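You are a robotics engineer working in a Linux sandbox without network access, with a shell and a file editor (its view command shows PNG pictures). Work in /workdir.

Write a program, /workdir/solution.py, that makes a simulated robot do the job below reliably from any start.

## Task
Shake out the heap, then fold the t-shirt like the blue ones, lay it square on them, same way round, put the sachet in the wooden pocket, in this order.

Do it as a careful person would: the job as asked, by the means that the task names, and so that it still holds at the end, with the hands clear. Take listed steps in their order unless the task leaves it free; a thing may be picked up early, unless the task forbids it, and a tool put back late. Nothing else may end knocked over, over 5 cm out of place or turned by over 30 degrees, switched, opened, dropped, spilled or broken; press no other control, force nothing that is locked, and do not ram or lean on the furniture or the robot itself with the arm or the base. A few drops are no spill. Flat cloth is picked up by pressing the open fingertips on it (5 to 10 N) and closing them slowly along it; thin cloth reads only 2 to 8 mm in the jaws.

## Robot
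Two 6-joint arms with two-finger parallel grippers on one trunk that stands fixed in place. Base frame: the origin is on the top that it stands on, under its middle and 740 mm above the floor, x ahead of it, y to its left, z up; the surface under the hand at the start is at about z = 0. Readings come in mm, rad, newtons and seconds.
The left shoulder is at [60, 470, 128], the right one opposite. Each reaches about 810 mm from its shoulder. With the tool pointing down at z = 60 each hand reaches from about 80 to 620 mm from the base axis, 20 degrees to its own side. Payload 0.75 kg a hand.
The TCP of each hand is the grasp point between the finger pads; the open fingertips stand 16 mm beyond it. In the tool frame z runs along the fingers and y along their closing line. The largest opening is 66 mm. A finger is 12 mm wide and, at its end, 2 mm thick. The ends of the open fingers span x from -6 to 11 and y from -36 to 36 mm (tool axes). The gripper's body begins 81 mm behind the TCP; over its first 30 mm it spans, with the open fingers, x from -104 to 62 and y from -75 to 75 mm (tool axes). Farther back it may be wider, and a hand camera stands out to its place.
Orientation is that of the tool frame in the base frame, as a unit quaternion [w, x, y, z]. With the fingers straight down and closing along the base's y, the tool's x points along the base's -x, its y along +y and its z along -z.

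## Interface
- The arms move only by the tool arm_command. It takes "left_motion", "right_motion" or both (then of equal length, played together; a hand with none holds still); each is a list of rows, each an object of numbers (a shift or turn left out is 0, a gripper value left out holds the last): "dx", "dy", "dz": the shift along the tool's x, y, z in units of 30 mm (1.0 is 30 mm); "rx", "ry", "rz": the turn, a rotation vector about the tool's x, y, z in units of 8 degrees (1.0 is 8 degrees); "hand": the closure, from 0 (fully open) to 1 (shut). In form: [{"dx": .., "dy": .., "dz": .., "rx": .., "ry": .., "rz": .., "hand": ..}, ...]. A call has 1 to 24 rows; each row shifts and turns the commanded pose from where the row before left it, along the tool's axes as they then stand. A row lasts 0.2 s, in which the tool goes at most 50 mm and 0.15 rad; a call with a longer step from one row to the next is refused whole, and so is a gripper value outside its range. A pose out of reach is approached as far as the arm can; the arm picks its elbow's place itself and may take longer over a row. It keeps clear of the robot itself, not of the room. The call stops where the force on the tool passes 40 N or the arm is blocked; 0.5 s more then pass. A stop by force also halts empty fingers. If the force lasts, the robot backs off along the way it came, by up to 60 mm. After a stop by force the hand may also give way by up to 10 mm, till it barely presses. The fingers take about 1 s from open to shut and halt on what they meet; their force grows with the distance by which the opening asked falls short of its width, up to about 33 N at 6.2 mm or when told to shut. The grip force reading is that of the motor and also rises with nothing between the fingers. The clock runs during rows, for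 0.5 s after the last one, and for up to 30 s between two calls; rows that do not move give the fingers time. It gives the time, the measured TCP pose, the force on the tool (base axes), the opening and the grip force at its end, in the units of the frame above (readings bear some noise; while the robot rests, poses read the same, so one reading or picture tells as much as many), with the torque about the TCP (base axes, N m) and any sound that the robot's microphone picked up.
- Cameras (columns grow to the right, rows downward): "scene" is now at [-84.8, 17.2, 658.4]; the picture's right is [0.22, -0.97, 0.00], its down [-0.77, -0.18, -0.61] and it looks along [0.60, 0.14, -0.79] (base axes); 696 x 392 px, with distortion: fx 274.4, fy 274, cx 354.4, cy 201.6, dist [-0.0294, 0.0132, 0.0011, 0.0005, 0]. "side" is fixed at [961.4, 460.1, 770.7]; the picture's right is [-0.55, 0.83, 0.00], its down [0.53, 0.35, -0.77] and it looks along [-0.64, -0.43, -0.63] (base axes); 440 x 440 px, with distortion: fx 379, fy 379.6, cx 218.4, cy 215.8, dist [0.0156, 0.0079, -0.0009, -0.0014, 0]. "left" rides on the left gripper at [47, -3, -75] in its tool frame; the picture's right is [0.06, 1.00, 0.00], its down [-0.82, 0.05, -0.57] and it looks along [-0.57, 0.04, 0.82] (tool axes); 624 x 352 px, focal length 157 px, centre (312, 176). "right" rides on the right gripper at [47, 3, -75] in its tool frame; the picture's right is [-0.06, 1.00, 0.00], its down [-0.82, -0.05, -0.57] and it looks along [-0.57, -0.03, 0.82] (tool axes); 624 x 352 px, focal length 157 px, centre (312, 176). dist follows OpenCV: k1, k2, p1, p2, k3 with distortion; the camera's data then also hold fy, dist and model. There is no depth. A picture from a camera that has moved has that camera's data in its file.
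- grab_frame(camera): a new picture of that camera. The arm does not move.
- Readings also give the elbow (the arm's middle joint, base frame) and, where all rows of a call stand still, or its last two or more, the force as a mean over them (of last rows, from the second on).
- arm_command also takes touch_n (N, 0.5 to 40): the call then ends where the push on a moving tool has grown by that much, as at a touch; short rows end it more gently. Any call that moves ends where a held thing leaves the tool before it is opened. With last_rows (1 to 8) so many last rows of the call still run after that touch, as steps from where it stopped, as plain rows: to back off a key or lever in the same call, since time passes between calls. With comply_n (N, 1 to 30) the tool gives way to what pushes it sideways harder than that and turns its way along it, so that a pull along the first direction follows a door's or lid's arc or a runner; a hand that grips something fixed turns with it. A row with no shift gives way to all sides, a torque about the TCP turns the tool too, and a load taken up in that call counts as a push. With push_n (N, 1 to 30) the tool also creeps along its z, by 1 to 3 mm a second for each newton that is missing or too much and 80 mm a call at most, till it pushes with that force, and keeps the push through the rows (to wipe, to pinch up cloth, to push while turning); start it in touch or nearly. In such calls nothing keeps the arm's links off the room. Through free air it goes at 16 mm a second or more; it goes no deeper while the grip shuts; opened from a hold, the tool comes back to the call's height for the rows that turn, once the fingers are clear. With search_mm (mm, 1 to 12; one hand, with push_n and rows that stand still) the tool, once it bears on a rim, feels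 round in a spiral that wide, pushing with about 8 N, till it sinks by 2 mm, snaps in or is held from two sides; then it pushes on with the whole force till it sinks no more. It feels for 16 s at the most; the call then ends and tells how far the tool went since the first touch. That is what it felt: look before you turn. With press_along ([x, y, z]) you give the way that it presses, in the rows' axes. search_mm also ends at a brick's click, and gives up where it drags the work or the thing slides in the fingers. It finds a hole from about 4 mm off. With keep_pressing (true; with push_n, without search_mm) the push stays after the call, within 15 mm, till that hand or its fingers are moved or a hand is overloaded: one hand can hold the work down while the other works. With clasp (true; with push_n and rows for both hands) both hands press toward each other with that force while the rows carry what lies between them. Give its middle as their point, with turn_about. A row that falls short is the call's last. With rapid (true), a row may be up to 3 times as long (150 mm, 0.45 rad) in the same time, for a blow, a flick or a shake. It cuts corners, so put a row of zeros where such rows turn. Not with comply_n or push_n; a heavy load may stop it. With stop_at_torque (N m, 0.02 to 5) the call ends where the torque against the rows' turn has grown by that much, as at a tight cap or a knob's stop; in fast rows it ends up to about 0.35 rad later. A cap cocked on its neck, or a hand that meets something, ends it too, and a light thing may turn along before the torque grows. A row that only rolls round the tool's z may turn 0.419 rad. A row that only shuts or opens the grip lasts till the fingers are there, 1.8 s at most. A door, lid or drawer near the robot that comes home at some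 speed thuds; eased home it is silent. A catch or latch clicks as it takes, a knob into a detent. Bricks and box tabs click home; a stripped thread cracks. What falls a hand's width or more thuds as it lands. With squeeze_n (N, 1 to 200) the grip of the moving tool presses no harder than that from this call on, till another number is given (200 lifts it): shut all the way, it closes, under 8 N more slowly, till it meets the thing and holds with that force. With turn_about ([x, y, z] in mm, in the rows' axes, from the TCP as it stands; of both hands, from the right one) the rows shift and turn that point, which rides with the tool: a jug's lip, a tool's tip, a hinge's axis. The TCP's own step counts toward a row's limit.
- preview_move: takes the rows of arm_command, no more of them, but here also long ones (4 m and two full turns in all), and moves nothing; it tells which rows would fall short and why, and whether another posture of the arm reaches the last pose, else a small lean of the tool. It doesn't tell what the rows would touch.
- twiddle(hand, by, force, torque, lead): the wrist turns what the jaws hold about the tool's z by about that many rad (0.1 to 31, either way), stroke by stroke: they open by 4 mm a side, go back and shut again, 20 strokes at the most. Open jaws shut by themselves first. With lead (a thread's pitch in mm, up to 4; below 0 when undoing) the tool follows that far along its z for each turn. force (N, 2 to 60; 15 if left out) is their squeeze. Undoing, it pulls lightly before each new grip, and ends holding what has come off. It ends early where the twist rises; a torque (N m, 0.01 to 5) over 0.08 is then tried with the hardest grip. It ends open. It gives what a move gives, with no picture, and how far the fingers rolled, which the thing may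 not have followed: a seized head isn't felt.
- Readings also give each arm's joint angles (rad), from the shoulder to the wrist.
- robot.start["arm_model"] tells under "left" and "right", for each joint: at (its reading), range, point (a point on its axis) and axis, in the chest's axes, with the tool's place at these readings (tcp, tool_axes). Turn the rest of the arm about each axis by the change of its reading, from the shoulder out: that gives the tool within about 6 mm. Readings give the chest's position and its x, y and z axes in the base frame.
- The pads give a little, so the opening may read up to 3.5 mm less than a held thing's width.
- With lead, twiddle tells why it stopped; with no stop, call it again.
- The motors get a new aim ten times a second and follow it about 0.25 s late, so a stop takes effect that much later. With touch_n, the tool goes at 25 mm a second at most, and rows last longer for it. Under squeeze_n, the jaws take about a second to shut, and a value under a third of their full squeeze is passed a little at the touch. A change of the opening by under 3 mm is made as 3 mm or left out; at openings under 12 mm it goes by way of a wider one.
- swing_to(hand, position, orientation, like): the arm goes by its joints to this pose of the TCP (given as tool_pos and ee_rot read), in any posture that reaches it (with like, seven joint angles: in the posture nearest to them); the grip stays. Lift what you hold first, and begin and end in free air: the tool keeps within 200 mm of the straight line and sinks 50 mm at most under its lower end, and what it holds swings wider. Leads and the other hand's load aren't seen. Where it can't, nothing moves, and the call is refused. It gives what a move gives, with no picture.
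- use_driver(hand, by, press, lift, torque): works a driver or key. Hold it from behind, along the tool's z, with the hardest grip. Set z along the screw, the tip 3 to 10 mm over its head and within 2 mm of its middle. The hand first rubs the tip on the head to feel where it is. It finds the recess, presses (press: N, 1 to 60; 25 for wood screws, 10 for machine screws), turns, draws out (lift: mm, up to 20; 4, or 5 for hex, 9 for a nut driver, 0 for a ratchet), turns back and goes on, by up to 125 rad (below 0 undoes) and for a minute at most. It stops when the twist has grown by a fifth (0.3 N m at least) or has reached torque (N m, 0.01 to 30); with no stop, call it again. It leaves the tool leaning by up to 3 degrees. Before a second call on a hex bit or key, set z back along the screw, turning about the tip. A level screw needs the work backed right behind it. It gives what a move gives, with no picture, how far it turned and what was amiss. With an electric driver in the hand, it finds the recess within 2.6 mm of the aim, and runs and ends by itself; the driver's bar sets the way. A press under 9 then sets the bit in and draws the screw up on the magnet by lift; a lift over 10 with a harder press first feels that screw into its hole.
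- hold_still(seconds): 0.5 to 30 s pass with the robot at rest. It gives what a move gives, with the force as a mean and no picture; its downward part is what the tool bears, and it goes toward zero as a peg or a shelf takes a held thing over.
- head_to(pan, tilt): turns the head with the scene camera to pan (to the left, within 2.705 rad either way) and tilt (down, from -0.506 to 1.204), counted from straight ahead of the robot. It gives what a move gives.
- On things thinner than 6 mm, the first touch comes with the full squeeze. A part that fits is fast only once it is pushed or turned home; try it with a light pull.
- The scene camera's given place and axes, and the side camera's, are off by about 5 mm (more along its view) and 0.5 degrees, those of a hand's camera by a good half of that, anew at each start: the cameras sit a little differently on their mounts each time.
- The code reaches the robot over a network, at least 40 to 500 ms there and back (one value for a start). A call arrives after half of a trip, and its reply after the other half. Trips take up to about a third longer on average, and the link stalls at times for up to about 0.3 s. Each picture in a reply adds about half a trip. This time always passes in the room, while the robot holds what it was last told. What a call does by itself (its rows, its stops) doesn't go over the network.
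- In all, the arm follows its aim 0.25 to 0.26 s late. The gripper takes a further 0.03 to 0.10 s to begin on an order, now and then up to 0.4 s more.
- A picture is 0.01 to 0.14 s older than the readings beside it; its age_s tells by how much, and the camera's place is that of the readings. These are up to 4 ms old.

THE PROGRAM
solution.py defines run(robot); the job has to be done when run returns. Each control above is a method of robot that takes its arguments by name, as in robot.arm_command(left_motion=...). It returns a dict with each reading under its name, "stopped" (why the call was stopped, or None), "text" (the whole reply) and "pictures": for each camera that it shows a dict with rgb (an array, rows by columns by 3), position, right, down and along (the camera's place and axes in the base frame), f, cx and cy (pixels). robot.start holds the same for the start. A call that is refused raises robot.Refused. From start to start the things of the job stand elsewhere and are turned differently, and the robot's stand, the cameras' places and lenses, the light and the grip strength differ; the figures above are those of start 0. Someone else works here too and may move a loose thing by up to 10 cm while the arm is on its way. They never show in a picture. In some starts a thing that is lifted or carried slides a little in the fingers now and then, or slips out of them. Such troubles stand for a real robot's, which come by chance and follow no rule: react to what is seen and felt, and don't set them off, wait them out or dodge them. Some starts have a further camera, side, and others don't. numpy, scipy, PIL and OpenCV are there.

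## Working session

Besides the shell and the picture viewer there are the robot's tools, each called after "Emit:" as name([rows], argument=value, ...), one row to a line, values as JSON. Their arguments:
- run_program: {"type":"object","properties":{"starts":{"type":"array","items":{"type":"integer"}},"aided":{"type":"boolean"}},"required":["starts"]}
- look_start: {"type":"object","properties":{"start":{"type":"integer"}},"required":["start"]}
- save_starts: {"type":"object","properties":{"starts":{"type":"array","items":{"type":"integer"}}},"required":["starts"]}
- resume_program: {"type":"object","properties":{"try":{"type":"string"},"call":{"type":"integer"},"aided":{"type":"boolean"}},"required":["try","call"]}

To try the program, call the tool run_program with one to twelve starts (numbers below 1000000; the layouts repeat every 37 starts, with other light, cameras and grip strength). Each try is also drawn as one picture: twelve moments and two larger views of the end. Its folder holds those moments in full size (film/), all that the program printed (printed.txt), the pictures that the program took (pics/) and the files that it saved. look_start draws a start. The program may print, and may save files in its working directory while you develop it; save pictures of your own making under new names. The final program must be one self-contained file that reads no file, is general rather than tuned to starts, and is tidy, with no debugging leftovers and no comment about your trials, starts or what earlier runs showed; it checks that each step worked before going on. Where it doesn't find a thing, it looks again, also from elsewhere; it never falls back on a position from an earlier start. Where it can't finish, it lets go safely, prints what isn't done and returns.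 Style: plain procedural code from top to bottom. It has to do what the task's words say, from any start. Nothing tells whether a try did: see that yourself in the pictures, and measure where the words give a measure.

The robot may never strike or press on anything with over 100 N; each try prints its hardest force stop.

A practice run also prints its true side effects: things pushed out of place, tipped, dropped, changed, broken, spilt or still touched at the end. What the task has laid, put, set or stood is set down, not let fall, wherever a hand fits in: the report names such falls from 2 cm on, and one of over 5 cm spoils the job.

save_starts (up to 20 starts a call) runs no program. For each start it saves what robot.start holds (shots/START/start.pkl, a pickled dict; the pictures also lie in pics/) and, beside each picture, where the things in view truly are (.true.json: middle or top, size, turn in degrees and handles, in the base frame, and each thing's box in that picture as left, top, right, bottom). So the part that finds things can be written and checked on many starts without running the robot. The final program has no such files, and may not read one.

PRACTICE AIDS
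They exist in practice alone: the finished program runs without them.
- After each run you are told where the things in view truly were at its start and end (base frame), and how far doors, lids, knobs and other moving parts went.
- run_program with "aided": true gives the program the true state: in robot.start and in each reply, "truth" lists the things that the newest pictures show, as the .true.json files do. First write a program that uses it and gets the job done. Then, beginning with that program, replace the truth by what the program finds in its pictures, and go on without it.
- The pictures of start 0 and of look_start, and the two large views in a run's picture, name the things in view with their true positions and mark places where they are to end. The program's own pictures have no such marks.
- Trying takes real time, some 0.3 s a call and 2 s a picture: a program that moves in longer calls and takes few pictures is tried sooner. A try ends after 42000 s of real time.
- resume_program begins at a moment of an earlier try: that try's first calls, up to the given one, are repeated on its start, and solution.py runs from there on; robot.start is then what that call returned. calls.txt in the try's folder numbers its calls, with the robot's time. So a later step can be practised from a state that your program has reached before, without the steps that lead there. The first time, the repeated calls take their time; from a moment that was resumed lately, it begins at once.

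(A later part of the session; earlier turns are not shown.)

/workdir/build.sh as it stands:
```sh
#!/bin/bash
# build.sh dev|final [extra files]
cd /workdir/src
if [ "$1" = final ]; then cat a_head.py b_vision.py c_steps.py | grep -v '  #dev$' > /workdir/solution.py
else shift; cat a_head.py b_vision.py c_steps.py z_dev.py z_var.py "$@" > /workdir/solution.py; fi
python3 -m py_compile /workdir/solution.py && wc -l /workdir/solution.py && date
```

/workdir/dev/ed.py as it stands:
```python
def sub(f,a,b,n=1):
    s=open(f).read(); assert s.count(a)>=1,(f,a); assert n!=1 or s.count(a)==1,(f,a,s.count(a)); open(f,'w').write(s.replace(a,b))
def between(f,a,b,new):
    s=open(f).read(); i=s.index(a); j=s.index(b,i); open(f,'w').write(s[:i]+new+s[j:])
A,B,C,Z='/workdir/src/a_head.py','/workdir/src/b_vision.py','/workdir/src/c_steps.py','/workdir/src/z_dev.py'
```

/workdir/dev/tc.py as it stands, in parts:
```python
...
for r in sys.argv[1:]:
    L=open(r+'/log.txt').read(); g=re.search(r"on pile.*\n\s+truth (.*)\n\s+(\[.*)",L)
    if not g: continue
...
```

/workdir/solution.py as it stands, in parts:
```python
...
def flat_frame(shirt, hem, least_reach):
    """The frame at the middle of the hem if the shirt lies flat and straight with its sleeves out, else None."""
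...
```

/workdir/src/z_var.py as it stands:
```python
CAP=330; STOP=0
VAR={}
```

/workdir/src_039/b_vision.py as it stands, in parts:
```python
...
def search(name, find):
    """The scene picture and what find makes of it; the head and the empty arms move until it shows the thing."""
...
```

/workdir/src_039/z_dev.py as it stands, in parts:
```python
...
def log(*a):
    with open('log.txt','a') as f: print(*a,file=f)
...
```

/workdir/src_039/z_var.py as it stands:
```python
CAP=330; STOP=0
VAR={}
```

```bash
cd /workdir/runs; cat > ../dev/sw.py <<'E'
"""sw.py runs: strip widths along its length"""
import sys,re,ast,numpy as np
A=[]
for r in sys.argv[1:]:
    L=open(r+'/log.txt').read(); g=re.search(r"strip .*?(\[\(20.*)",L)
    if not g: continue
    a=np.array(ast.literal_eval(g[1])); A.append(a[:,1]+a[:,2]); sp=re.findall(r'span (?:left|right) (\d+)',L)
    print(r[:3],r[-3:],A[-1],re.findall(r'sides cuff (.*)',L)[0].replace('array',''),sp)
print(np.mean(A,0).round(),np.std(A,0).round())
E
python3 ../dev/sw.py 037_start*;python3 ../dev/sw.py 038_start*; python3 ../dev/sw.py 039_start*; cd ..; diff src_038/a_head.py src/a_head.py; diff src_038/c_steps.py src/c_steps.py; cat src_038/z_var.py; grep -n "_LINE" src_037/a_head.py; cat src_037/z_var.py
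```

```text
037 142 [179 182 190 190 184 181 178 176 169 163] {'left': ([261., 207.]), 'right': ([270., 211.])} []
037 143 [177 181 187 192 186 180 176 173 164 152] {'left': ([282., 204.]), 'right': ([284., 218.])} []
037 144 [174 183 187 180 178 175 169 166 160 156] {'left': ([257., 206.]), 'right': ([269., 196.])} []
037 145 [169 172 178 177 176 173 169 164 161 152] {'left': ([261., 215.]), 'right': ([270., 222.])} []
037 146 [172 179 182 182 177 174 172 168 159 152] {'left': ([270., 228.]), 'right': ([287., 222.])} []
037 147 [174 178 186 186 186 186 182 174 167 159] {'left': ([252., 212.]), 'right': ([277., 213.])} []
037 148 [  0 221 223 181 167 159 148 137 129 128] {'left': ([274., 189.]), 'right': ([273., 182.])} []
037 149 [168 178 182 181 173 163 154 143 139 131] {'left': ([266., 214.]), 'right': ([315., 179.])} []
037 150 [184 228 210 181 162 162 158 156 154 149] {'left': ([264., 207.]), 'right': ([256., 186.])} []
037 151 [180 183 188 186 182 182 178 171 168 162] {'left': ([265., 173.]), 'right': ([274., 203.])} []
037 152 [159 168 182 186 184 185 180 170 168 153] {'left': ([260., 216.]), 'right': ([277., 220.])} []
037 153 [170 173 176 174 174 170 168 162 160 151] {'left': ([267., 211.]), 'right': ([279., 211.])} []
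[159. 186. 189. 183. 177. 174. 169. 163. 158. 151.] [48. 18. 13.  5.  7.  9. 10. 12. 12. 10.]
038 154 [180 182 185 180 178 172 165 158 152 142] {'left': ([266., 213.]), 'right': ([278., 213.])} []
038 155 [184 187 190 186 178 172 171 164 159 153] {'left': ([259., 200.]), 'right': ([274., 189.])} []
038 156 [180 182 182 176 174 171 165 160 156 152] {'left': ([265., 215.]), 'right': ([271., 195.])} []
038 157 [167 174 177 172 168 164 157 162 144 134] {'left': ([270., 190.]), 'right': ([273., 210.])} []
038 158 [185 186 192 192 189 185 182 174 168 158] {'left': ([253., 213.]), 'right': ([281., 191.])} []
038 159 [180 178 180 176 172 167 164 158 151 142] {'left': ([253., 208.]), 'right': ([277., 221.])} []
038 160 [167 177 185 184 183 179 175 168 161 151] {'left': ([255., 211.]), 'right': ([280., 203.])} []
038 161 [168 171 172 168 167 165 158 156 150 144] {'left': ([245., 194.]), 'right': ([276., 192.])} []
038 162 [172 172 174 166 162 163 158 156 151 140] {'left': ([273., 211.]), 'right': ([264., 212.])} []
038 163 [166 170 178 181 179 172 160 155 151 146] {'left': ([262., 199.]), 'right': ([305., 190.])} []
038 164 [172 176 179 176 174 170 166 166 156 146] {'left': ([261., 211.]), 'right': ([284., 222.])} []
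038 165 [165 180 178 169 154 152 151 148 144 144] {'left': ([244., 181.]), 'right': ([274., 209.])} []
[174. 178. 181. 177. 173. 169. 164. 160. 154. 146.] [7. 5. 6. 7. 9. 8. 8. 7. 7. 6.]
039 166 [173 186 171 156 156 153 153 154 148 144] {'left': ([256., 178.]), 'right': ([256., 201.])} ['50', '52']
039 167 [162 167 169 163 161 159 155 151 147 140] {'left': ([253., 209.]), 'right': ([272., 184.])} ['53', '53']
039 168 [156 165 174 173 170 163 154 144 130 119] {'left': ([286., 186.]), 'right': ([307., 183.])} []
039 169 [156 162 168 171 168 164 156 156 149 144] {'left': ([271., 214.]), 'right': ([262., 225.])} ['53', '54']
039 170 [160 166 162 160 160 161 156 150 145 142] {'left': ([258., 213.]), 'right': ([268., 221.])} ['53', '47']
039 171 [171 176 186 185 180 177 173 168 164 159] {'left': ([266., 219.]), 'right': ([274., 212.])} ['60', '60']
039 172 [168 171 167 162 154 151 146 157 147 128] {'left': ([269., 209.]), 'right': ([254., 220.])} ['46', '46']
039 173 [162 165 170 166 164 160 156 163 152 137] {'left': ([259., 216.]), 'right': ([285., 215.])} ['57', '58']
039 174 [172 177 181 174 167 163 162 156 150 142] {'left': ([262., 211.]), 'right': ([277., 219.])} ['60', '60']
039 175 [161 162 167 167 165 161 156 154 149 143] {'left': ([259., 212.]), 'right': ([272., 215.])} ['52', '54']
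039 176 [151 164 169 172 161 156 147 140 131 129] {'left': ([277., 192.]), 'right': ([289., 197.])} ['51', '54']
039 177 [174 176 172 166 162 160 158 161 151 142] {'left': ([260., 200.]), 'right': ([281., 210.])} ['57', '54']
[164. 170. 171. 168. 164. 161. 156. 154. 147. 139.] [ 7.  7.  6.  7.  7.  6.  7.  7.  9. 10.]
339,340c339,340
<         p, R = S['aim'][hand]
<         first[hand] = [(p, R, closure(max(14, opening(hand) + 8) if sweep else width))]
---
>         (p, R), wide = S['aim'][hand], closure(max(width, opening(hand)))
>         first[hand] = [(p, R, closure(max(14, opening(hand) + 8)) if sweep else wide)]
342c342
<         ways[hand] = [way(hand, q, p[2] + 8, R, closure(width), 14), way(hand, q, p[2] + 45, R, None, 30),
---
>         ways[hand] = [way(hand, q, p[2] + 8, R, wide, 14), way(hand, q, p[2] + 45, R, None, 30),
56c56
<         p = p - (0, 0, np.interp(force(hand)[2], (3, 12, 17, 25), (8, 0, 0, -3.5)) * give(hand, p))
---
>         p = p - (0, 0, np.interp(force(hand)[2], (2, 11, 13, 24), (8, 0, 0, -5)) * max(give(hand, p), 0.6))
68,70c68,69
< def poor_grips(grips, least, together=False):
<     """Open the hands that hold less cloth than that, or all of them if they work too closely to try again singly."""
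<     poor = [hand for hand in grips if not holds(hand) or opening(hand) < least]
---
> def poor_grips(grips, least):
>     """Open the hands that hold less cloth than that, and name them."""
72c71
<     for hand in grips if poor and together else poor:
---
>     for hand in (hand for hand in grips if not holds(hand) or opening(hand) < least):
81c80
< def pinch_edges(shirt, targets, pitch=4., tilts=(0, 0), surface=2., follow=0.35, thick=1.55, together=False):
---
> def pinch_edges(shirt, targets, pitch=4., tilts=(0, 0), surface=2., follow=0.35, thick=1.55, tries=3):
88c87
<     for deeper, gap, steeper, least in ((0, 9, 0, thick), (4, 5, -4, 0.8 * thick), (8, 9, 3, 0)):
---
>     for deeper, gap, steeper, least in ((0, 9, 0, thick), (4, 5, -4, 0.8 * thick), (8, 9, 3, 0))[:tries]:
110c109
<         todo = poor_grips(grips, least, together)
---
>         todo = poor_grips(grips, least)
280c279
<     for moves_left in range(14, -1, -1):
---
>     for moves_left in range(15, -1, -1):
284,285c283,285
<         straight = misfit < (4 if moves_left > 6 else 5.5)
<         frame = flat_frame(shirt, hem) if straight else None
---
>         area, on_pile = shirt.sum() * CELL ** 2, cloth_on_pile(cam)
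>         straight = misfit < 4 and area > 132000 if moves_left > 3 else misfit < 5.5
>         frame = flat_frame(shirt, hem, 194 if moves.count('hem') < 3 and moves_left > 6 else 0) if straight else None
290d289
<         area, on_pile = shirt.sum() * CELL ** 2, cloth_on_pile(cam)
472a472,480
> def is_neat(frame):
>     """Whether the folded shirt shows its front, fills its rectangle, and is about as wide as the pile."""
>     cam, shirt = search('t-shirt', find_shirt)
>     box = np.ptp(to_frame(outline(shirt), frame), axis=0)
>     width = 2 * folded_frame(shirt, frame)[1][1]
>     log('   neat', round(shirt.sum() * CELL ** 2 / box.prod(), 2), round(width), shows_print(cam, shirt))  #dev
>     return shows_print(cam, shirt) and shirt.sum() * CELL ** 2 > 0.81 * box.prod() and -24 < width - PILE[1] < 15
> 
> 
554c562
<         let_go(['left'], max(26, opening('left')))
---
>         let_go(['left'], 26)
568,570c576,579
<     """Pinch all layers at the last fold. Gives the shirt's frame, half its size, and the pinched points."""
<     S['offset'] = {hand: usual_offset([hand]) for hand in HANDS}
<     for tries_left in (2, 1, 0):
---
>     """Pinch all layers at the last fold, clear of the sides. Gives the shirt's frame, half its size, and the grips."""
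>     misses = dict.fromkeys(HANDS, 0)
>     for least in 3.4, 3.4, 2.7, 0:
>         S['offset'] = {hand: usual_offset([hand]) for hand in HANDS}
573c582
<         ahead, targets = along(frame[2]), {}
---
>         ahead, targets, tilts = along(frame[2]), {}, vec(*FOLD_TILTS)
575,576c584,589
<             u = ends_at(shirt, frame, FOLD_SPAN * SIDE[hand], 5)[1] - FOLD_BITE
<             targets[hand] = spot(frame, hand, u, FOLD_SPAN), ahead, -outward(frame, hand), [(ahead, FOLD_BITE)]
---
>             side = reach_at(half_outline(shirt, frame, hand), half[0] - FOLD_BITE)
>             v = max(min(side - FOLD_BITE, FOLD_SPAN) - 9 * misses[hand], 44)
>             u = ends_at(shirt, frame, v * SIDE[hand], 5)[1] - FOLD_BITE
>             targets[hand] = spot(frame, hand, u, v), ahead, -outward(frame, hand), [(ahead, FOLD_BITE)]
>             tilts[0] += 0.4 * (FOLD_SPAN - v)
>             log('   span', hand, round(v))  #dev
578c591
<             return frame, half, pinch_edges(shirt, targets, 8., FOLD_TILTS, 6., thick=3.4, together=True)
---
>             return frame, half, pinch_edges(shirt, targets, 8., tilts, 6., thick=least, tries=1)
580a594
>             misses = {hand: count + (not holds(hand)) for hand, count in misses.items()}
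582c596
<             insist(not tries_left and trouble)
---
>             insist(not least and trouble)
633,635c647,649
< def lies_square(pile):
<     """Whether the shirt has the pile's edges and size; its near and right faces show, and add to its outline."""
<     shirt = search('t-shirt', lambda cam: find_laid_shirt(cam, pile))[1]
---
> def lies_square(pile, roughest):
>     """Whether the shirt is smooth and has the pile's edges and size; its near and right faces add to its outline."""
>     cam, shirt = search('t-shirt', lambda cam: find_laid_shirt(cam, pile))
638c652
<     note('on pile: near far left left right right', np.round(off))  #dev
---
>     note('on pile: near far left left right right', np.round(off), 'rough', round(roughness(cam, pile), 2))  #dev
642c656
<     return np.abs(off).max() < 22 and -33 < larger.min() and larger.max() < 27
---
>     return np.abs(off).max() < 22 and -33 < larger.min() and larger.max() < 27 and roughness(cam, pile) < roughest
650c664
<     insist(may_refold and not is_neat(shirt, frame) and 'the t-shirt is not folded neatly')
---
>     insist(may_refold and not is_neat(frame) and 'the t-shirt is not folded neatly')
657c671
<     return lies_square(pile)
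---
>     return lies_square(pile, 0.65 if may_refold else 0.9)
CAP=560; STOP=0
VAR={6:dict(REDO=1),13:dict(REDO=1),9:dict(REFOLD=1)}
38:WAIST_LINE, CUFF_LINE = 84., 70.            # how far off the middle the sides are folded
CAP=500; STOP=0
VAR={}
```

```bash
cd /workdir/runs; grep -n "_LINE =" ../src_036/a_head.py ../src_035/a_head.py; cat ../src_036/z_var.py; python3 ../dev/sw.py 036_start*; for d in 038_start154 038_start159 039_start167 039_start169 039_start170; do echo "## $d"; awk '/sides waist/{n++} n==1 && !/sides cuff/{print} /sides cuff/{exit}' $d/log.txt | grep -v truth | cut -c1-140; done
```

```text
../src_036/a_head.py:38:WAIST_LINE, CUFF_LINE = 82., 67.            # how far off the middle the sides are folded
../src_035/a_head.py:38:WAIST_LINE, CUFF_LINE = 84., 71.            # how far off the middle the sides are folded
CAP=330; STOP=1
VAR={L%37:dict(PROBE=1) for L in (130,133,135,137,140)}
036 129 [151 152 153 154 156 157 154 155 154 147] {'left': ([260., 207.]), 'right': ([272., 179.])} []
036 130 [161 166 172 168 163 162 159 156 154 148] {'left': ([264., 208.]), 'right': ([274., 192.])} []
036 131 [165 168 170 171 170 170 165 160 159 153] {'left': ([271., 202.]), 'right': ([270., 217.])} []
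036 132 [175 180 186 184 181 173 167 162 158 149] {'left': ([259., 223.]), 'right': ([300., 202.])} []
036 133 [156 161 158 150 150 144 138 141 152 124] {'left': ([242., 189.]), 'right': ([279., 191.])} []
036 134 [166 172 176 176 172 168 164 159 153 148] {'left': ([254., 222.]), 'right': ([276., 211.])} []
036 135 [176 172 170 161 155 150 148 142 140 138] {'left': ([267., 213.]), 'right': ([259., 204.])} []
036 136 [160 164 166 160 155 154 152 159 160 145] {'left': ([256., 202.]), 'right': ([272., 229.])} []
036 137 [170 174 178 170 166 163 156 154 162 140] {'left': ([271., 219.]), 'right': ([278., 214.])} []
036 138 [185 184 181 172 168 166 162 161 157 155] {'left': ([272., 212.]), 'right': ([264., 218.])} []
036 140 [162 159 155 153 151 150 148 155 147 144] {'left': ([262., 219.]), 'right': ([276., 192.])} []
036 178 [149 155 162 167 164 156 152 152 147 139] {'left': ([325., 172.]), 'right': ([266., 193.])} []
[165. 167. 169. 166. 163. 159. 155. 155. 154. 144.] [10.  9. 10. 10.  9.  9.  8.  7.  6.  8.]
## 038_start154
== 61.7 sides waist {'left': array([ 55., 159.]), 'right': array([ 55., 157.])}
   match left [0. 4.] miss 0.032
   edge left -1.0 rely 1.0
   match right [ 0. -6.] miss 0.024
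   edge right 0.0 rely 1.0
   lag {'left': array([ 3.4, -3. ,  7.1]), 'right': array([2.7, 3.2, 4.4])} F {'left': np.float64(2.0), 'right': np.float64(2.6)}
[down] t=68.0
    l tip=[148.6 118.5   3.1] err=[ 3.9 -5.3  9.8] F=[0.5, 3.8, 18.0] w=24.6 g=1.5
    r tip=[ 157.5 -200.9    1.6] err=[3.  2.3 4.7] F=[0.5, -0.3, 2.3] w=23.9 g=0.0
[down] t=69.0
    r tip=[ 157.4 -200.9    0.4] err=[2.9 2.3 5.7] F=[0.7, -1.7, 10.3] w=24.1 g=0.6
[pinch] t=71.1
    l tip=[149.1 109.2   3.4] err=[ 4.  -3.4 10.4] F=[-0.9, 8.8, 13.0] w=1.8 g=33.3
    r tip=[ 157.9 -192.     1. ] err=[3.8 0.9 7.8] F=[-2.1, -7.1, 15.2] w=2.0 g=32.7
   fold left [ 55. 142.] [ 55. 142.] 34
   fold right [ 55. 141.] [ 55. 141.] 35
## 038_start159
== 61.6 sides waist {'left': array([ 55., 159.]), 'right': array([ 55., 158.])}
   match left [-2.  4.] miss 0.013
   edge left 0.0 rely 1.0
   match right [ 6. -6.] miss 0.041
   edge right 0.0 rely 1.0
   lag {'left': array([ 3.5, -2. ,  8.2]), 'right': array([2.9, 1.9, 5.5])} F {'left': np.float64(2.2), 'right': np.float64(2.5)}
[down] t=68.6
    l tip=[185.8 118.3   0.2] err=[ 4.4 -3.6  8. ] F=[1.5, -0.7, 5.0] w=24.5 g=0.0
    r tip=[ 188.4 -200.8    0.9] err=[2.9 3.  5.2] F=[0.6, 0.0, 2.0] w=23.8 g=0.1
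[down] t=69.7
    l tip=[185.8 118.1  -0. ] err=[ 4.4 -3.8 10.3] F=[1.0, 2.6, 18.1] w=24.8 g=1.0
    r tip=[ 188.5 -200.6   -0.8] err=[3.  3.2 5.9] F=[1.4, -0.4, 7.2] w=23.8 g=0.3
[pinch] t=72.0
    l tip=[185.2 107.9   0.6] err=[ 4.  -2.6 11.5] F=[-0.8, 6.5, 13.9] w=2.2 g=29.0
    r tip=[ 189.2 -190.2   -1. ] err=[3.6 3.1 8.4] F=[-0.6, -6.0, 9.7] w=1.8 g=28.8
   fold left [ 55. 143.] [ 55. 143.] 33
   fold right [ 55. 142.] [ 55. 142.] 34
## 039_start167
== 56.6 sides waist {'left': array([ 55., 158.]), 'right': array([ 55., 157.])}
   match left [-4. -8.] miss 0.005
   edge left 0.0 rely 1.0
   match right [-2. -6.] miss 0.011
   edge right -1.0 rely 1.0
   lag {'left': array([ 4.9, -2.1,  5.4]), 'right': array([1.9, 2.9, 4.7])} F {'left': np.float64(2.7), 'right': np.float64(2.2)}
[down] t=62.1
    l tip=[181.4 117.3   2.5] err=[ 4.4 -2.9  7.6] F=[0.4, 0.5, 13.3] w=24.8 g=0.4
    r tip=[ 190.9 -189.4    2.4] err=[3.3 4.1 6. ] F=[0.3, -0.4, 10.3] w=24.1 g=0.4
[pinch] t=64.1
    l tip=[182.1 107.5   3.1] err=[ 4.9 -1.2  9. ] F=[-0.9, 6.3, 11.2] w=2.0 g=31.0
    r tip=[ 191.6 -181.7    2.3] err=[4.1 1.3 7.2] F=[-0.9, -6.3, 12.1] w=2.3 g=31.1
   fold left [ 55. 142.] [ 55. 142.] 34
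   fold right [ 55. 140.] [ 55. 140.] 36
## 039_start169
== 60.2 sides waist {'left': array([ 55., 158.]), 'right': array([ 55., 158.])}
   match left [-6. -6.] miss 0.009
   edge left 0.0 rely 1.0
   match right [0. 0.] miss 0.011
   edge right 0.0 rely 1.0
   lag {'left': array([ 3.9, -2.6,  8.2]), 'right': array([3.9, 2.1, 6.6])} F {'left': np.float64(2.1), 'right': np.float64(3.7)}
[down] t=65.4
    l tip=[176.5 109.6   2.6] err=[ 4.8 -5.  10.4] F=[0.4, 2.9, 19.7] w=24.5 g=2.2
    r tip=[ 186.1 -192.6    1.5] err=[5.9 3.4 6.9] F=[-0.7, -2.2, 16.7] w=24.8 g=1.6
[pinch] t=67.4
    l tip=[175.6 100.3   3.3] err=[ 3.9 -2.8 10. ] F=[-0.6, 7.0, 11.7] w=2.2 g=25.2
    r tip=[ 185.2 -184.     1.9] err=[5.  1.6 7.2] F=[-0.7, -6.3, 12.2] w=2.5 g=25.7
   fold left [ 55. 142.] [ 55. 142.] 34
   fold right [ 55. 142.] [ 55. 142.] 34
## 039_start170
== 65.1 sides waist {'left': array([ 55., 156.]), 'right': array([ 55., 156.])}
   match left [ 10. -10.] miss 0.024
   edge left 0.0 rely 1.0
   match right [-4. -4.] miss 0.023
   edge right 0.0 rely 1.0
   lag {'left': array([ 4.9, -2.9,  7. ]), 'right': array([3.5, 3.4, 7.6])} F {'left': np.float64(2.4), 'right': np.float64(2.9)}
[down] t=72.0
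    l tip=[205.1 102.   -0.8] err=[ 4.5 -2.8  6.3] F=[1.3, 0.1, 4.2] w=24.0 g=0.2
    r tip=[ 188.  -197.8    3. ] err=[4.3 5.6 9.4] F=[0.3, -1.0, 10.1] w=23.8 g=0.1
[down] t=73.0
    l tip=[205.1 101.6  -1. ] err=[ 4.5 -3.2  9.5] F=[-1.2, 3.1, 19.2] w=24.5 g=1.9
[pinch] t=75.2
    l tip=[204.8  92.   -0.6] err=[ 4.3 -1.1  8.8] F=[-1.1, 6.6, 8.4] w=2.4 g=24.9
    r tip=[ 187.3 -189.8    3.6] err=[ 3.4  3.1 10.7] F=[-1.7, -8.5, 13.9] w=2.2 g=24.8
   fold left [ 55. 140.] [ 55. 140.] 36
   fold right [ 55. 140.] [ 55. 140.] 36
```

```bash
cd /workdir; python3 - <<'E'
import sys; sys.path.insert(0,'dev')
from ed import *
sub(C,"flat_frame(shirt, hem, 194 if moves.count('hem') < 3 and moves_left > 6 else 0)","flat_frame(shirt, hem, 176 if moves_left > 6 else 0)")
E
./build.sh final; awk 'length>120{print FILENAME": "FNR": "length}' solution.py; python3 -m pyflakes solution.py 2>&1 | head; python3 - <<'E'
import ast,re
s=open('/workdir/solution.py').read(); t=ast.parse(s)
names=[n.name for n in t.body if isinstance(n,ast.FunctionDef)]+[x.id for n in t.body if isinstance(n,ast.Assign) for tg in n.targets for x in ast.walk(tg) if isinstance(x,ast.Name)]
print('unused:',[n for n in names if len(re.findall(r'\b'+n+r'\b',s))<2])
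for f in [n for n in ast.walk(t) if isinstance(n,ast.FunctionDef)]:
    st={x.id for x in ast.walk(f) if isinstance(x,ast.Name) and isinstance(x.ctx,ast.Store)}|{a.arg for a in f.args.args}
    ld={x.id for x in ast.walk(f) if isinstance(x,ast.Name) and isinstance(x.ctx,ast.Load)}
    if st-ld-{'_'}: print(f.name,st-ld)
print(re.findall(r'.*\b(?:log|note|show|peek|mishap|truth|open)\(.*',s))
E
grep -n "#" solution.py | grep -v "^[0-9]*:# " | cut -c1-140; K=unreach,STOP,MISHAP,Trace timeout 500 bash -c './build.sh dev; python3 dev/dry7.py 0 7 19 30' | tail -30; ./build.sh final
```

```text
1570 /workdir/solution.py
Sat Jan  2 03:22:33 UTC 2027
python3.13: No module named pyflakes
unused: ['run']
['    level = np.log(rgb / table_grey(cam) + 0.02)', '    warmth = np.log((rgb[..., 0] + 6) / (rgb[..., 2] + 6))', '    redness = np.log(plan_view(cam, 4) + 1) @ (1, -1.35, 0.35)', '    slope = ndimage.gaussian_gradient_magnitude(np.log(plan_view(cam, PILE_TOP + 16)[..., 0] + 8), 2.5) * 100 / CELL']
24:FAST = 95.                                  # mm a row, in free air
32:BOARD_MIDDLE, PILE_MIDDLE = 129., 177.      # how far these lie beyond the middle of the pocket
34:HEM_GRIP = 17., 21., 72.                    # grips on corners: how far in from the end and the side, and how slanting
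36:FOLD_BITE, FOLD_SPAN = 31., 60.             # grips on the last fold: how far in from it, and how far off the middle
37:FOLD_TILTS = 14, 38                         # the hands lean apart there to clear each other
38:WAIST_LINE, CUFF_LINE = 83., 67.            # how far off the middle the sides are folded
39:LANDING = np.array([-17., 5.])              # where the shoulders are set down, from the middle of the hem
40:PEEL_HEIGHT = 110.                          # how high they are carried
41:STRETCH = 6.                                # how far each hand draws outward to keep the cloth between them taut
42:CUFF = np.array([281., 232.])               # where a cuff is on the flat shirt, from the middle of the hem
44:CELL = 2.                                   # the grid on which the table is seen from above
48:S = {}                                      # the robot, its newest readings, its orders and what it has learnt
1522:        u, v = to_frame(sachet, board) - (8, 4)     # it is higher in the pocket, and so seems farther off
1695 /workdir/solution.py
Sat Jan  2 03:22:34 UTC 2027
== 0 t=442 ['put_in_pocket:441'] {'pile': (12, 'spread_heap', 8), 'table': (29, 'lift_by_fold', 360), 'pole': (47, 'fold_shoulders', 339), 'hands': (92, 'spread_heap', 12), 'hands:fold_edges': (65, 290), 'hands:fold_shoulders': (4, 100), 'hands:lift_by_fold': (28, 355), 'hands:lead_fold': (38, 361)}
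       MISHAP RuntimeError: the t-shirt is not folded neatly
       MISHAP RuntimeError: the t-shirt is not folded neatly
== 7 t=439 ['put_in_pocket:439'] {'pile': (10, 'lift_by_fold', 358), 'table': (29, 'lift_by_fold', 359), 'pole': (46, 'fold_shoulders', 110), 'hands': (90, 'spread_heap', 11), 'hands:fold_edges': (64, 289), 'hands:fold_shoulders': (5, 328), 'hands:lift_by_fold': (28, 354), 'hands:lead_fold': (39, 360)}
       MISHAP RuntimeError: the t-shirt is not folded neatly
       MISHAP RuntimeError: the t-shirt is not folded neatly
== 19 t=440 ['put_in_pocket:440'] {'pile': (5, 'spread_heap', 8), 'table': (29, 'lift_by_fold', 359), 'pole': (47, 'fold_shoulders', 339), 'hands': (108, 'spread_heap', 12), 'hands:fold_edges': (65, 61), 'hands:fold_shoulders': (3, 100), 'hands:lift_by_fold': (29, 354), 'hands:lead_fold': (40, 360)}
       MISHAP RuntimeError: the t-shirt is not folded neatly
       MISHAP RuntimeError: the t-shirt is not folded neatly
== 30 t=465 ['put_in_pocket:465'] {'pile': (10, 'lift_by_fold', 378), 'table': (27, 'lift_by_fold', 347), 'pole': (28, 'fold_shoulders', 110), 'hands': (110, 'spread_heap', 11), 'hands:fold_edges': (43, 312), 'hands:fold_shoulders': (2, 329), 'hands:lift_by_fold': (24, 375), 'hands:lead_fold': (34, 381)}
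       MISHAP RuntimeError: the t-shirt is not folded neatly
       MISHAP RuntimeError: the t-shirt is not folded neatly
1570 /workdir/solution.py
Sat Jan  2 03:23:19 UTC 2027
```

```bash
cd /workdir; cp -r src src_040; cp solution.py src_040/solution_final.py; md5sum solution.py
```

```text
f67dbc3767fd583e5cdea2985b70d401  solution.py
```

Emit:
run_program(starts=[179,180,181,182,183,184,185,186,187,188,189,190], aided=false)

```text
start 179: the program ran to its end; ended at 227 s after 140 calls; force stops 0; side effects: none; picture: runs/040_start179/film.png
truly, at the start (base frame, mm): yellow t-shirt middle [377.0, 86.0, 32.0], its own corners (two of the hem, then the upper outer ends) [[455.0, 71.0, 1.0], [383.0, 81.0, 1.0], [352.0, 193.0, 1.0], [412.0, -2.0, 1.0]], the middle of its top edge [301.0, 128.0, 5.0], 20% lying open; sachet middle [420.0, -411.0, 11.0], turned -29.0 degrees; wooden pocket top [271.0, 379.0, 8.0], turned 87.0 degrees; folded blue t-shirt middle [448.0, 367.0, 39.0], turned 88.0 degrees; linen board middle [400.0, 372.0, 13.0], turned 87.0 degrees; folded blue t-shirt middle [446.0, 374.0, 18.0], turned 86.0 degrees
truly, at the end (base frame, mm): yellow t-shirt middle [450.0, 360.0, 62.0], its own corners (two of the hem, then the upper outer ends) [[364.0, 325.0, 56.0], [378.0, 419.0, 66.0], [401.0, 353.0, 59.0], [460.0, 332.0, 54.0]], the middle of its top edge [332.0, 367.0, 51.0], 31% lying open; sachet middle [261.0, 373.0, 19.0], turned -87.0 degrees; wooden pocket top [267.0, 375.0, 8.0], turned 86.0 degrees; linen board middle [395.0, 366.0, 13.0], turned 86.0 degrees; folded blue t-shirt middle [444.0, 360.0, 39.0], turned 87.0 degrees; folded blue t-shirt middle [442.0, 368.0, 18.0], turned 85.0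 degrees

start 180: the program ran to its end; ended at 1403 s after 718 calls; force stops 0; side effects: none; picture: runs/040_start180/film.png
truly, at the start (base frame, mm): yellow t-shirt middle [434.0, 15.0, 32.0], its own corners (two of the hem, then the upper outer ends) [[513.0, 11.0, 1.0], [440.0, 11.0, 1.0], [396.0, 119.0, 1.0], [480.0, -68.0, 1.0]], the middle of its top edge [353.0, 47.0, 5.0], 21% lying open; sachet middle [429.0, -399.0, 11.0], turned -73.0 degrees; wooden pocket top [287.0, 387.0, 8.0], turned 89.0 degrees; folded blue t-shirt middle [464.0, 381.0, 39.0], turned 89.0 degrees; linen board middle [416.0, 384.0, 13.0], turned 89.0 degrees; folded blue t-shirt middle [463.0, 387.0, 18.0], turned 88.0 degrees
truly, at the end (base frame, mm): yellow t-shirt middle [460.0, 368.0, 63.0], its own corners (two of the hem, then the upper outer ends) [[369.0, 372.0, 63.0], [376.0, 425.0, 58.0], [436.0, 326.0, 75.0], [462.0, 410.0, 67.0]], the middle of its top edge [345.0, 364.0, 54.0], 26% lying open; sachet middle [276.0, 400.0, 19.0], turned -96.0 degrees; wooden pocket top [282.0, 404.0, 8.0], turned 80.0 degrees; linen board middle [409.0, 381.0, 13.0], turned 80.0 degrees; folded blue t-shirt middle [457.0, 370.0, 39.0], turned 81.0 degrees; folded blue t-shirt middle [456.0, 381.0, 18.0], turned 79.0 degrees

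start 181: the program ran to its end; ended at 226 s after 138 calls; force stops 0; side effects: none; picture: runs/040_start181/film.png
truly, at the start (base frame, mm): yellow t-shirt middle [284.0, -21.0, 32.0], its own corners (two of the hem, then the upper outer ends) [[360.0, 4.0, 1.0], [292.0, -22.0, 1.0], [211.0, 62.0, 1.0], [357.0, -81.0, 1.0]], the middle of its top edge [198.0, -20.0, 5.0], 20% lying open; sachet middle [365.0, -472.0, 11.0], turned 94.0 degrees; wooden pocket top [217.0, 341.0, 8.0], turned 82.0 degrees; folded blue t-shirt middle [392.0, 313.0, 39.0], turned 83.0 degrees; folded blue t-shirt middle [392.0, 324.0, 18.0], turned 81.0 degrees; linen board middle [345.0, 323.0, 13.0], turned 82.0 degrees
truly, at the end (base frame, mm): yellow t-shirt middle [393.0, 301.0, 62.0], its own corners (two of the hem, then the upper outer ends) [[311.0, 283.0, 57.0], [317.0, 350.0, 60.0], [371.0, 270.0, 69.0], [390.0, 297.0, 54.0]], the middle of its top edge [278.0, 334.0, 52.0], 29% lying open; sachet middle [220.0, 329.0, 19.0], turned 78.0 degrees; wooden pocket top [216.0, 339.0, 8.0], turned 79.0 degrees; linen board middle [343.0, 314.0, 13.0], turned 79.0 degrees; folded blue t-shirt middle [390.0, 302.0, 39.0], turned 79.0 degrees; folded blue t-shirt middle [390.0, 313.0, 18.0], turned 78.0 degrees

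start 182: the program ran to its end; ended at 253 s after 144 calls; force stops 0; side effects: none; picture: runs/040_start182/film.png
truly, at the start (base frame, mm): yellow t-shirt middle [404.0, 36.0, 32.0], its own corners (two of the hem, then the upper outer ends) [[480.0, 58.0, 1.0], [412.0, 34.0, 1.0], [334.0, 122.0, 1.0], [474.0, -27.0, 1.0]], the middle of its top edge [317.0, 40.0, 5.0], 21% lying open; sachet middle [409.0, -435.0, 11.0], turned 46.0 degrees; wooden pocket top [230.0, 332.0, 8.0], turned 76.0 degrees; folded blue t-shirt middle [402.0, 288.0, 39.0], turned 77.0 degrees; folded blue t-shirt middle [402.0, 296.0, 18.0], turned 76.0 degrees; linen board middle [356.0, 301.0, 13.0], turned 76.0 degrees
truly, at the end (base frame, mm): yellow t-shirt middle [411.0, 277.0, 63.0], its own corners (two of the hem, then the upper outer ends) [[333.0, 262.0, 72.0], [338.0, 320.0, 60.0], [388.0, 249.0, 75.0], [370.0, 298.0, 64.0]], the middle of its top edge [300.0, 311.0, 51.0], 29% lying open; sachet middle [228.0, 298.0, 29.0], turned -107.0 degrees; wooden pocket top [231.0, 330.0, 8.0], turned 74.0 degrees; linen board middle [355.0, 295.0, 13.0], turned 74.0 degrees; folded blue t-shirt middle [401.0, 279.0, 39.0], turned 75.0 degrees; folded blue t-shirt middle [401.0, 287.0, 18.0], turned 74.0 degrees

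start 183: the program ran to its end; ended at 221 s after 143 calls; force stops 0; side effects: none; picture: runs/040_start183/film.png
truly, at the start (base frame, mm): yellow t-shirt middle [303.0, 134.0, 32.0], its own corners (two of the hem, then the upper outer ends) [[381.0, 116.0, 1.0], [309.0, 129.0, 1.0], [283.0, 242.0, 1.0], [335.0, 45.0, 1.0]], the middle of its top edge [229.0, 179.0, 5.0], 21% lying open; sachet middle [414.0, -302.0, 11.0], turned 66.0 degrees; wooden pocket top [232.0, 458.0, 8.0], turned 101.0 degrees; folded blue t-shirt middle [407.0, 490.0, 39.0], turned 102.0 degrees; linen board middle [359.0, 483.0, 13.0], turned 101.0 degrees; folded blue t-shirt middle [403.0, 489.0, 18.0], turned 100.0 degrees
truly, at the end (base frame, mm): yellow t-shirt middle [420.0, 481.0, 64.0], its own corners (two of the hem, then the upper outer ends) [[343.0, 447.0, 56.0], [328.0, 526.0, 61.0], [424.0, 434.0, 76.0], [415.0, 503.0, 58.0]], the middle of its top edge [302.0, 463.0, 51.0], 29% lying open; sachet middle [237.0, 453.0, 19.0], turned -78.0 degrees; wooden pocket top [235.0, 459.0, 8.0], turned 99.0 degrees; linen board middle [362.0, 478.0, 13.0], turned 99.0 degrees; folded blue t-shirt middle [411.0, 483.0, 39.0], turned 99.0 degrees; folded blue t-shirt middle [406.0, 482.0, 18.0], turned 98.0 degrees

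start 184: the program ran to its end; ended at 239 s after 142 calls; force stops 0; side effects: none; picture: runs/040_start184/film.png
truly, at the start (base frame, mm): yellow t-shirt middle [266.0, -3.0, 32.0], its own corners (two of the hem, then the upper outer ends) [[338.0, 31.0, 1.0], [273.0, -4.0, 1.0], [183.0, 70.0, 1.0], [345.0, -54.0, 1.0]], the middle of its top edge [179.0, -13.0, 5.0], 20% lying open; sachet middle [405.0, -459.0, 11.0], turned -54.0 degrees; wooden pocket top [251.0, 360.0, 8.0], turned 79.0 degrees; folded blue t-shirt middle [425.0, 324.0, 39.0], turned 80.0 degrees; folded blue t-shirt middle [425.0, 335.0, 18.0], turned 79.0 degrees; linen board middle [378.0, 335.0, 13.0], turned 79.0 degrees
truly, at the end (base frame, mm): yellow t-shirt middle [424.0, 317.0, 62.0], its own corners (two of the hem, then the upper outer ends) [[322.0, 304.0, 53.0], [368.0, 378.0, 62.0], [385.0, 283.0, 69.0], [388.0, 342.0, 65.0]], the middle of its top edge [311.0, 343.0, 51.0], 29% lying open; sachet middle [241.0, 353.0, 19.0], turned -100.0 degrees; wooden pocket top [248.0, 361.0, 8.0], turned 78.0 degrees; linen board middle [374.0, 333.0, 13.0], turned 78.0 degrees; folded blue t-shirt middle [421.0, 320.0, 39.0], turned 78.0 degrees; folded blue t-shirt middle [421.0, 330.0, 18.0], turned 77.0 degrees

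start 185: the program ran to its end; ended at 229 s after 141 calls; force stops 0; side effects: none; picture: runs/040_start185/film.png
truly, at the start (base frame, mm): yellow t-shirt middle [409.0, 130.0, 32.0], its own corners (two of the hem, then the upper outer ends) [[487.0, 116.0, 1.0], [415.0, 125.0, 1.0], [383.0, 237.0, 1.0], [445.0, 42.0, 1.0]], the middle of its top edge [333.0, 171.0, 5.0], 21% lying open; sachet middle [519.0, -330.0, 11.0], turned -72.0 degrees; wooden pocket top [304.0, 418.0, 8.0], turned 77.0 degrees; folded blue t-shirt middle [477.0, 376.0, 39.0], turned 78.0 degrees; linen board middle [430.0, 389.0, 13.0], turned 77.0 degrees; folded blue t-shirt middle [477.0, 386.0, 18.0], turned 77.0 degrees
truly, at the end (base frame, mm): yellow t-shirt middle [473.0, 366.0, 61.0], its own corners (two of the hem, then the upper outer ends) [[382.0, 332.0, 56.0], [400.0, 416.0, 59.0], [409.0, 353.0, 62.0], [447.0, 402.0, 59.0]], the middle of its top edge [363.0, 410.0, 51.0], 30% lying open; sachet middle [290.0, 419.0, 19.0], turned -103.0 degrees; wooden pocket top [295.0, 414.0, 8.0], turned 76.0 degrees; linen board middle [420.0, 382.0, 13.0], turned 76.0 degrees; folded blue t-shirt middle [466.0, 368.0, 39.0], turned 76.0 degrees; folded blue t-shirt middle [467.0, 376.0, 18.0], turned 75.0 degrees

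start 186: the program ran to its end; ended at 1468 s after 709 calls; force stops 0; side effects: none; picture: runs/040_start186/film.png
truly, at the start (base frame, mm): yellow t-shirt middle [370.0, 87.0, 32.0], its own corners (two of the hem, then the upper outer ends) [[449.0, 83.0, 1.0], [376.0, 83.0, 1.0], [332.0, 191.0, 1.0], [416.0, 5.0, 1.0]], the middle of its top edge [289.0, 119.0, 5.0], 21% lying open; sachet middle [429.0, -423.0, 11.0], turned 106.0 degrees; wooden pocket top [261.0, 388.0, 8.0], turned 86.0 degrees; folded blue t-shirt middle [438.0, 372.0, 39.0], turned 86.0 degrees; linen board middle [390.0, 378.0, 13.0], turned 86.0 degrees; folded blue t-shirt middle [437.0, 380.0, 18.0], turned 85.0 degrees
truly, at the end (base frame, mm): yellow t-shirt middle [444.0, 383.0, 62.0], its own corners (two of the hem, then the upper outer ends) [[362.0, 269.0, 49.0], [396.0, 401.0, 58.0], [397.0, 350.0, 74.0], [348.0, 435.0, 52.0]], the middle of its top edge [328.0, 431.0, 43.0], 31% lying open; sachet middle [268.0, 385.0, 19.0], turned 85.0 degrees; wooden pocket top [264.0, 389.0, 8.0], turned 84.0 degrees; linen board middle [392.0, 375.0, 13.0], turned 84.0 degrees; folded blue t-shirt middle [441.0, 367.0, 39.0], turned 85.0 degrees; folded blue t-shirt middle [439.0, 377.0, 18.0], turned 83.0 degrees
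Not done: the t-shirt is on the pile, but its edges are not square with it.

start 187: the program ran to its end; ended at 268 s after 148 calls; force stops 1, the hardest at 52 N; side effects: none; picture: runs/040_start187/film.png
truly, at the start (base frame, mm): yellow t-shirt middle [276.0, 66.0, 32.0], its own corners (two of the hem, then the upper outer ends) [[354.0, 81.0, 1.0], [283.0, 64.0, 1.0], [215.0, 158.0, 1.0], [340.0, -3.0, 1.0]], the middle of its top edge [190.0, 79.0, 5.0], 21% lying open; sachet middle [402.0, -389.0, 11.0], turned -117.0 degrees; wooden pocket top [234.0, 398.0, 8.0], turned 83.0 degrees; folded blue t-shirt middle [410.0, 374.0, 39.0], turned 84.0 degrees; folded blue t-shirt middle [409.0, 384.0, 18.0], turned 83.0 degrees; linen board middle [362.0, 382.0, 13.0], turned 83.0 degrees
truly, at the end (base frame, mm): yellow t-shirt middle [424.0, 364.0, 63.0], its own corners (two of the hem, then the upper outer ends) [[335.0, 337.0, 60.0], [364.0, 432.0, 60.0], [392.0, 320.0, 77.0], [408.0, 375.0, 55.0]], the middle of its top edge [309.0, 387.0, 51.0], 28% lying open; sachet middle [237.0, 383.0, 19.0], turned 83.0 degrees; wooden pocket top [234.0, 395.0, 8.0], turned 81.0 degrees; linen board middle [361.0, 375.0, 13.0], turned 81.0 degrees; folded blue t-shirt middle [409.0, 364.0, 39.0], turned 82.0 degrees; folded blue t-shirt middle [408.0, 376.0, 18.0], turned 80.0 degrees

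start 188: the program ran to its end; ended at 256 s after 149 calls; force stops 0; side effects: none; picture: runs/040_start188/film.png
truly, at the start (base frame, mm): yellow t-shirt middle [445.0, -11.0, 32.0], its own corners (two of the hem, then the upper outer ends) [[524.0, -4.0, 1.0], [452.0, -15.0, 1.0], [393.0, 86.0, 1.0], [503.0, -87.0, 1.0]], the middle of its top edge [361.0, 9.0, 5.0], 20% lying open; sachet middle [458.0, -435.0, 11.0], turned 1.0 degrees; wooden pocket top [272.0, 281.0, 8.0], turned 101.0 degrees; folded blue t-shirt middle [446.0, 313.0, 39.0], turned 102.0 degrees; linen board middle [398.0, 306.0, 13.0], turned 101.0 degrees; folded blue t-shirt middle [442.0, 312.0, 18.0], turned 101.0 degrees
truly, at the end (base frame, mm): yellow t-shirt middle [446.0, 309.0, 64.0], its own corners (two of the hem, then the upper outer ends) [[393.0, 269.0, 62.0], [365.0, 341.0, 61.0], [403.0, 274.0, 79.0], [419.0, 291.0, 63.0]], the middle of its top edge [328.0, 299.0, 44.0], 29% lying open; sachet middle [281.0, 274.0, 19.0], turned -75.0 degrees; wooden pocket top [272.0, 280.0, 8.0], turned 101.0 degrees; linen board middle [399.0, 304.0, 13.0], turned 101.0 degrees; folded blue t-shirt middle [447.0, 311.0, 39.0], turned 101.0 degrees; folded blue t-shirt middle [443.0, 309.0, 18.0], turned 100.0 degrees

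start 189: the program ran to its end; ended at 225 s after 138 calls; force stops 0; side effects: none; picture: runs/040_start189/film.png
truly, at the start (base frame, mm): yellow t-shirt middle [271.0, 15.0, 32.0], its own corners (two of the hem, then the upper outer ends) [[341.0, 52.0, 1.0], [279.0, 15.0, 1.0], [185.0, 84.0, 1.0], [353.0, -32.0, 1.0]], the middle of its top edge [185.0, 1.0, 5.0], 20% lying open; sachet middle [401.0, -437.0, 11.0], turned -6.0 degrees; wooden pocket top [261.0, 345.0, 8.0], turned 86.0 degrees; folded blue t-shirt middle [438.0, 328.0, 39.0], turned 86.0 degrees; linen board middle [390.0, 335.0, 13.0], turned 86.0 degrees; folded blue t-shirt middle [437.0, 337.0, 18.0], turned 85.0 degrees
truly, at the end (base frame, mm): yellow t-shirt middle [439.0, 316.0, 62.0], its own corners (two of the hem, then the upper outer ends) [[335.0, 283.0, 52.0], [363.0, 355.0, 55.0], [415.0, 263.0, 68.0], [392.0, 350.0, 62.0]], the middle of its top edge [332.0, 337.0, 51.0], 27% lying open; sachet middle [260.0, 340.0, 19.0], turned -98.0 degrees; wooden pocket top [257.0, 345.0, 8.0], turned 83.0 degrees; linen board middle [385.0, 328.0, 13.0], turned 83.0 degrees; folded blue t-shirt middle [433.0, 320.0, 39.0], turned 83.0 degrees; folded blue t-shirt middle [432.0, 330.0, 18.0], turned 82.0 degrees

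start 190: the program ran to its end; ended at 579 s after 306 calls; force stops 0; side effects: none; picture: runs/040_start190/film.png
truly, at the start (base frame, mm): yellow t-shirt middle [465.0, 34.0, 32.0], its own corners (two of the hem, then the upper outer ends) [[540.0, 60.0, 1.0], [472.0, 33.0, 1.0], [390.0, 116.0, 1.0], [538.0, -25.0, 1.0]], the middle of its top edge [378.0, 33.0, 5.0], 20% lying open; sachet middle [524.0, -381.0, 11.0], turned -3.0 degrees; wooden pocket top [394.0, 301.0, 8.0], turned 102.0 degrees; linen board middle [521.0, 327.0, 13.0], turned 102.0 degrees; folded blue t-shirt middle [569.0, 335.0, 39.0], turned 102.0 degrees; folded blue t-shirt middle [565.0, 333.0, 18.0], turned 101.0 degrees
truly, at the end (base frame, mm): yellow t-shirt middle [570.0, 336.0, 62.0], its own corners (two of the hem, then the upper outer ends) [[494.0, 307.0, 60.0], [487.0, 369.0, 62.0], [521.0, 309.0, 73.0], [521.0, 317.0, 54.0]], the middle of its top edge [452.0, 325.0, 51.0], 30% lying open; sachet middle [397.0, 304.0, 19.0], turned -80.0 degrees; wooden pocket top [392.0, 305.0, 8.0], turned 100.0 degrees; linen board middle [519.0, 327.0, 13.0], turned 100.0 degrees
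```

```bash
cd /workdir/runs; ls 040_start182; ls 040_start182/pics | tail -20; tail -32 040_start182/calls.txt | cut -c1-200; cat ../dev/st2.py | head -30; cat ../dev/fin3.py | head -20
```

```text
calls.txt
film
film.png
pics
printed.txt
solution.py
135_scene.json
135_scene.png
136_scene.json
136_scene.png
137_scene.json
137_scene.png
139_right.json
139_right.png
150_scene.json
150_scene.png
151_scene.json
151_scene.png
153_left.json
153_left.png
160_left.json
160_left.png
168_scene.json
168_scene.png
169_scene.json
169_scene.png
113 205.1 s grab_frame
114 205.6 s grab_frame
115 206.1 s grab_frame
116 208.0 s arm_command
117 208.3 s grab_frame
118 209.4 s arm_command
119 210.6 s arm_command
120 213.2 s arm_command
121 217.4 s arm_command
122 218.4 s arm_command
123 220.9 s arm_command
124 222.5 s arm_command
125 225.4 s arm_command
126 226.5 s swing_to
127 226.8 s grab_frame
128 227.4 s grab_frame
129 230.1 s arm_command
130 230.3 s grab_frame
131 231.5 s arm_command
132 232.7 s arm_command
133 235.2 s arm_command
134 239.6 s arm_command
135 241.9 s arm_command
136 242.2 s grab_frame
137 243.9 s arm_command
138 245.1 s arm_command
139 247.2 s arm_command
140 248.8 s arm_command
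141 251.5 s arm_command
142 252.5 s swing_to
143 252.7 s grab_frame
144 253.2 s grab_frame
"""st2.py runs..: per run: flat, after waist, strip, mid-carry, packet in the strip frame (uses order of hand pictures)"""
import sys,re,glob; sys.path.insert(0,'/workdir/dev'); sys.path.insert(0,'/workdir')
from tv import load
import numpy as np, cv2, os, solution as m
m.log=lambda *a:None
def times(r):
    g=[float(t[1]) for t in (l.split() for l in open(r+'/calls.txt')) if len(t)>3 and t[3]=='grab_frame']
    fs=[f for f in sorted(glob.glob(r+'/pics/*.png')) if '/000_' not in f]
    return list(zip(g,fs))
def at(r,t,cam='scene',k=0):
    T=[(a,f) for a,f in times(r) if cam in f]; i=int(np.argmin([abs(a-0.2-t) for a,f in T])); return T[min(i+k,len(T)-1)][1]
if __name__=='__main__':
  rows=[]; s=float(os.environ.get('S',1.5))
  for r in sys.argv[1:]:
    L=open(r+'/log.txt').read(); g=re.findall(r'== ([\d.]+) strip \[([^\]]*)\]',L)
    if not g: continue
    ts=float(g[0][0]); fr=np.array(g[0][1].split(),float)
    w=[float(x) for x in re.findall(r'== ([\d.]+) sides waist',L) if float(x)<=ts]; c=[float(x) for x in re.findall(r'== ([\d.]+) sides cuff',L) if float(x)<=ts]
    p=[float(x) for x in re.findall(r'== ([\d.]+) packet',L)]
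    F={'flat':lambda:at(r,w[-2]),'waist':lambda:at(r,w[-1]),'strip':lambda:at(r,ts),'mid':lambda:at(r,p[-1],k=-1),'packet':lambda:at(r,p[-1])}
    for k in os.environ.get('K','flat,waist,strip,mid,packet').split(','):
        W=250 if k in('flat','waist') else 135
        uu,vv=np.meshgrid(np.arange(270,-240,-s),np.arange(W,-W,-s),indexing='ij')
        try: cam=load(F[k]())
        except Exception: rows.append(np.zeros(uu.shape+(3,),np.uint8)); continue
        im=cv2.remap(cam['rgb'],m.project(cam,m.on_level(m.place(np.stack([uu,vv],-1),fr),6)),None,cv2.INTER_CUBIC)[:,:,::-1].copy()
        for v in(-94,94): im[::4,int((W+v)/s)]=(255,0,0)
        cv2.putText(im,r.split('start')[-1],(4,16),0,0.55,(0,0,255),2); rows.append(im)
  out=[[]]
  for im in rows:
"""fin3.py runs..: packet before the lift, shirt on the pile from above, and the last side crop"""
import sys,glob,re; sys.path.insert(0,'/workdir/dev'); sys.path.insert(0,'/workdir')
from tv import load
import numpy as np, cv2, os, solution as m
m.log=lambda *a:None
H=int(os.environ.get('H',310))
def view(c,fr,z,n=155):
    S=2*n/H; uu,vv=np.meshgrid(n-S*np.arange(H),n-S*np.arange(H),indexing='ij')
    im=cv2.remap(c['rgb'],m.project(c,m.on_level(m.place(np.stack([uu,vv],-1),fr),z)),None,cv2.INTER_CUBIC)[:,:,::-1].copy()
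    for v in(-94,94): im[::5,int((n+v)/S)]=(255,0,0)
    for u in(-114,114): im[int((n+u)/S),::5]=(255,0,0)
    return im
def crop(c,p,r=200):
    px=m.project(c,np.array([p],float))[0]; s=r*c['f']/np.linalg.norm(p-c['position'])
    M=np.float32([[H/2/s,0,H/2-px[0]*H/2/s],[0,H/2/s,H/2-px[1]*H/2/s]])
    return cv2.warpAffine(c['rgb'][:,:,::-1].copy(),M,(H,H),flags=cv2.INTER_CUBIC)
def timed(r,cam):
    import json
    T=[l.split() for l in open(r+'/calls.txt')]; g=[float(t[1]) for t in T if len(t)>3 and t[3]=='grab_frame']
    fs=sorted(glob.glob(r+'/pics/*.png')); return fs
```

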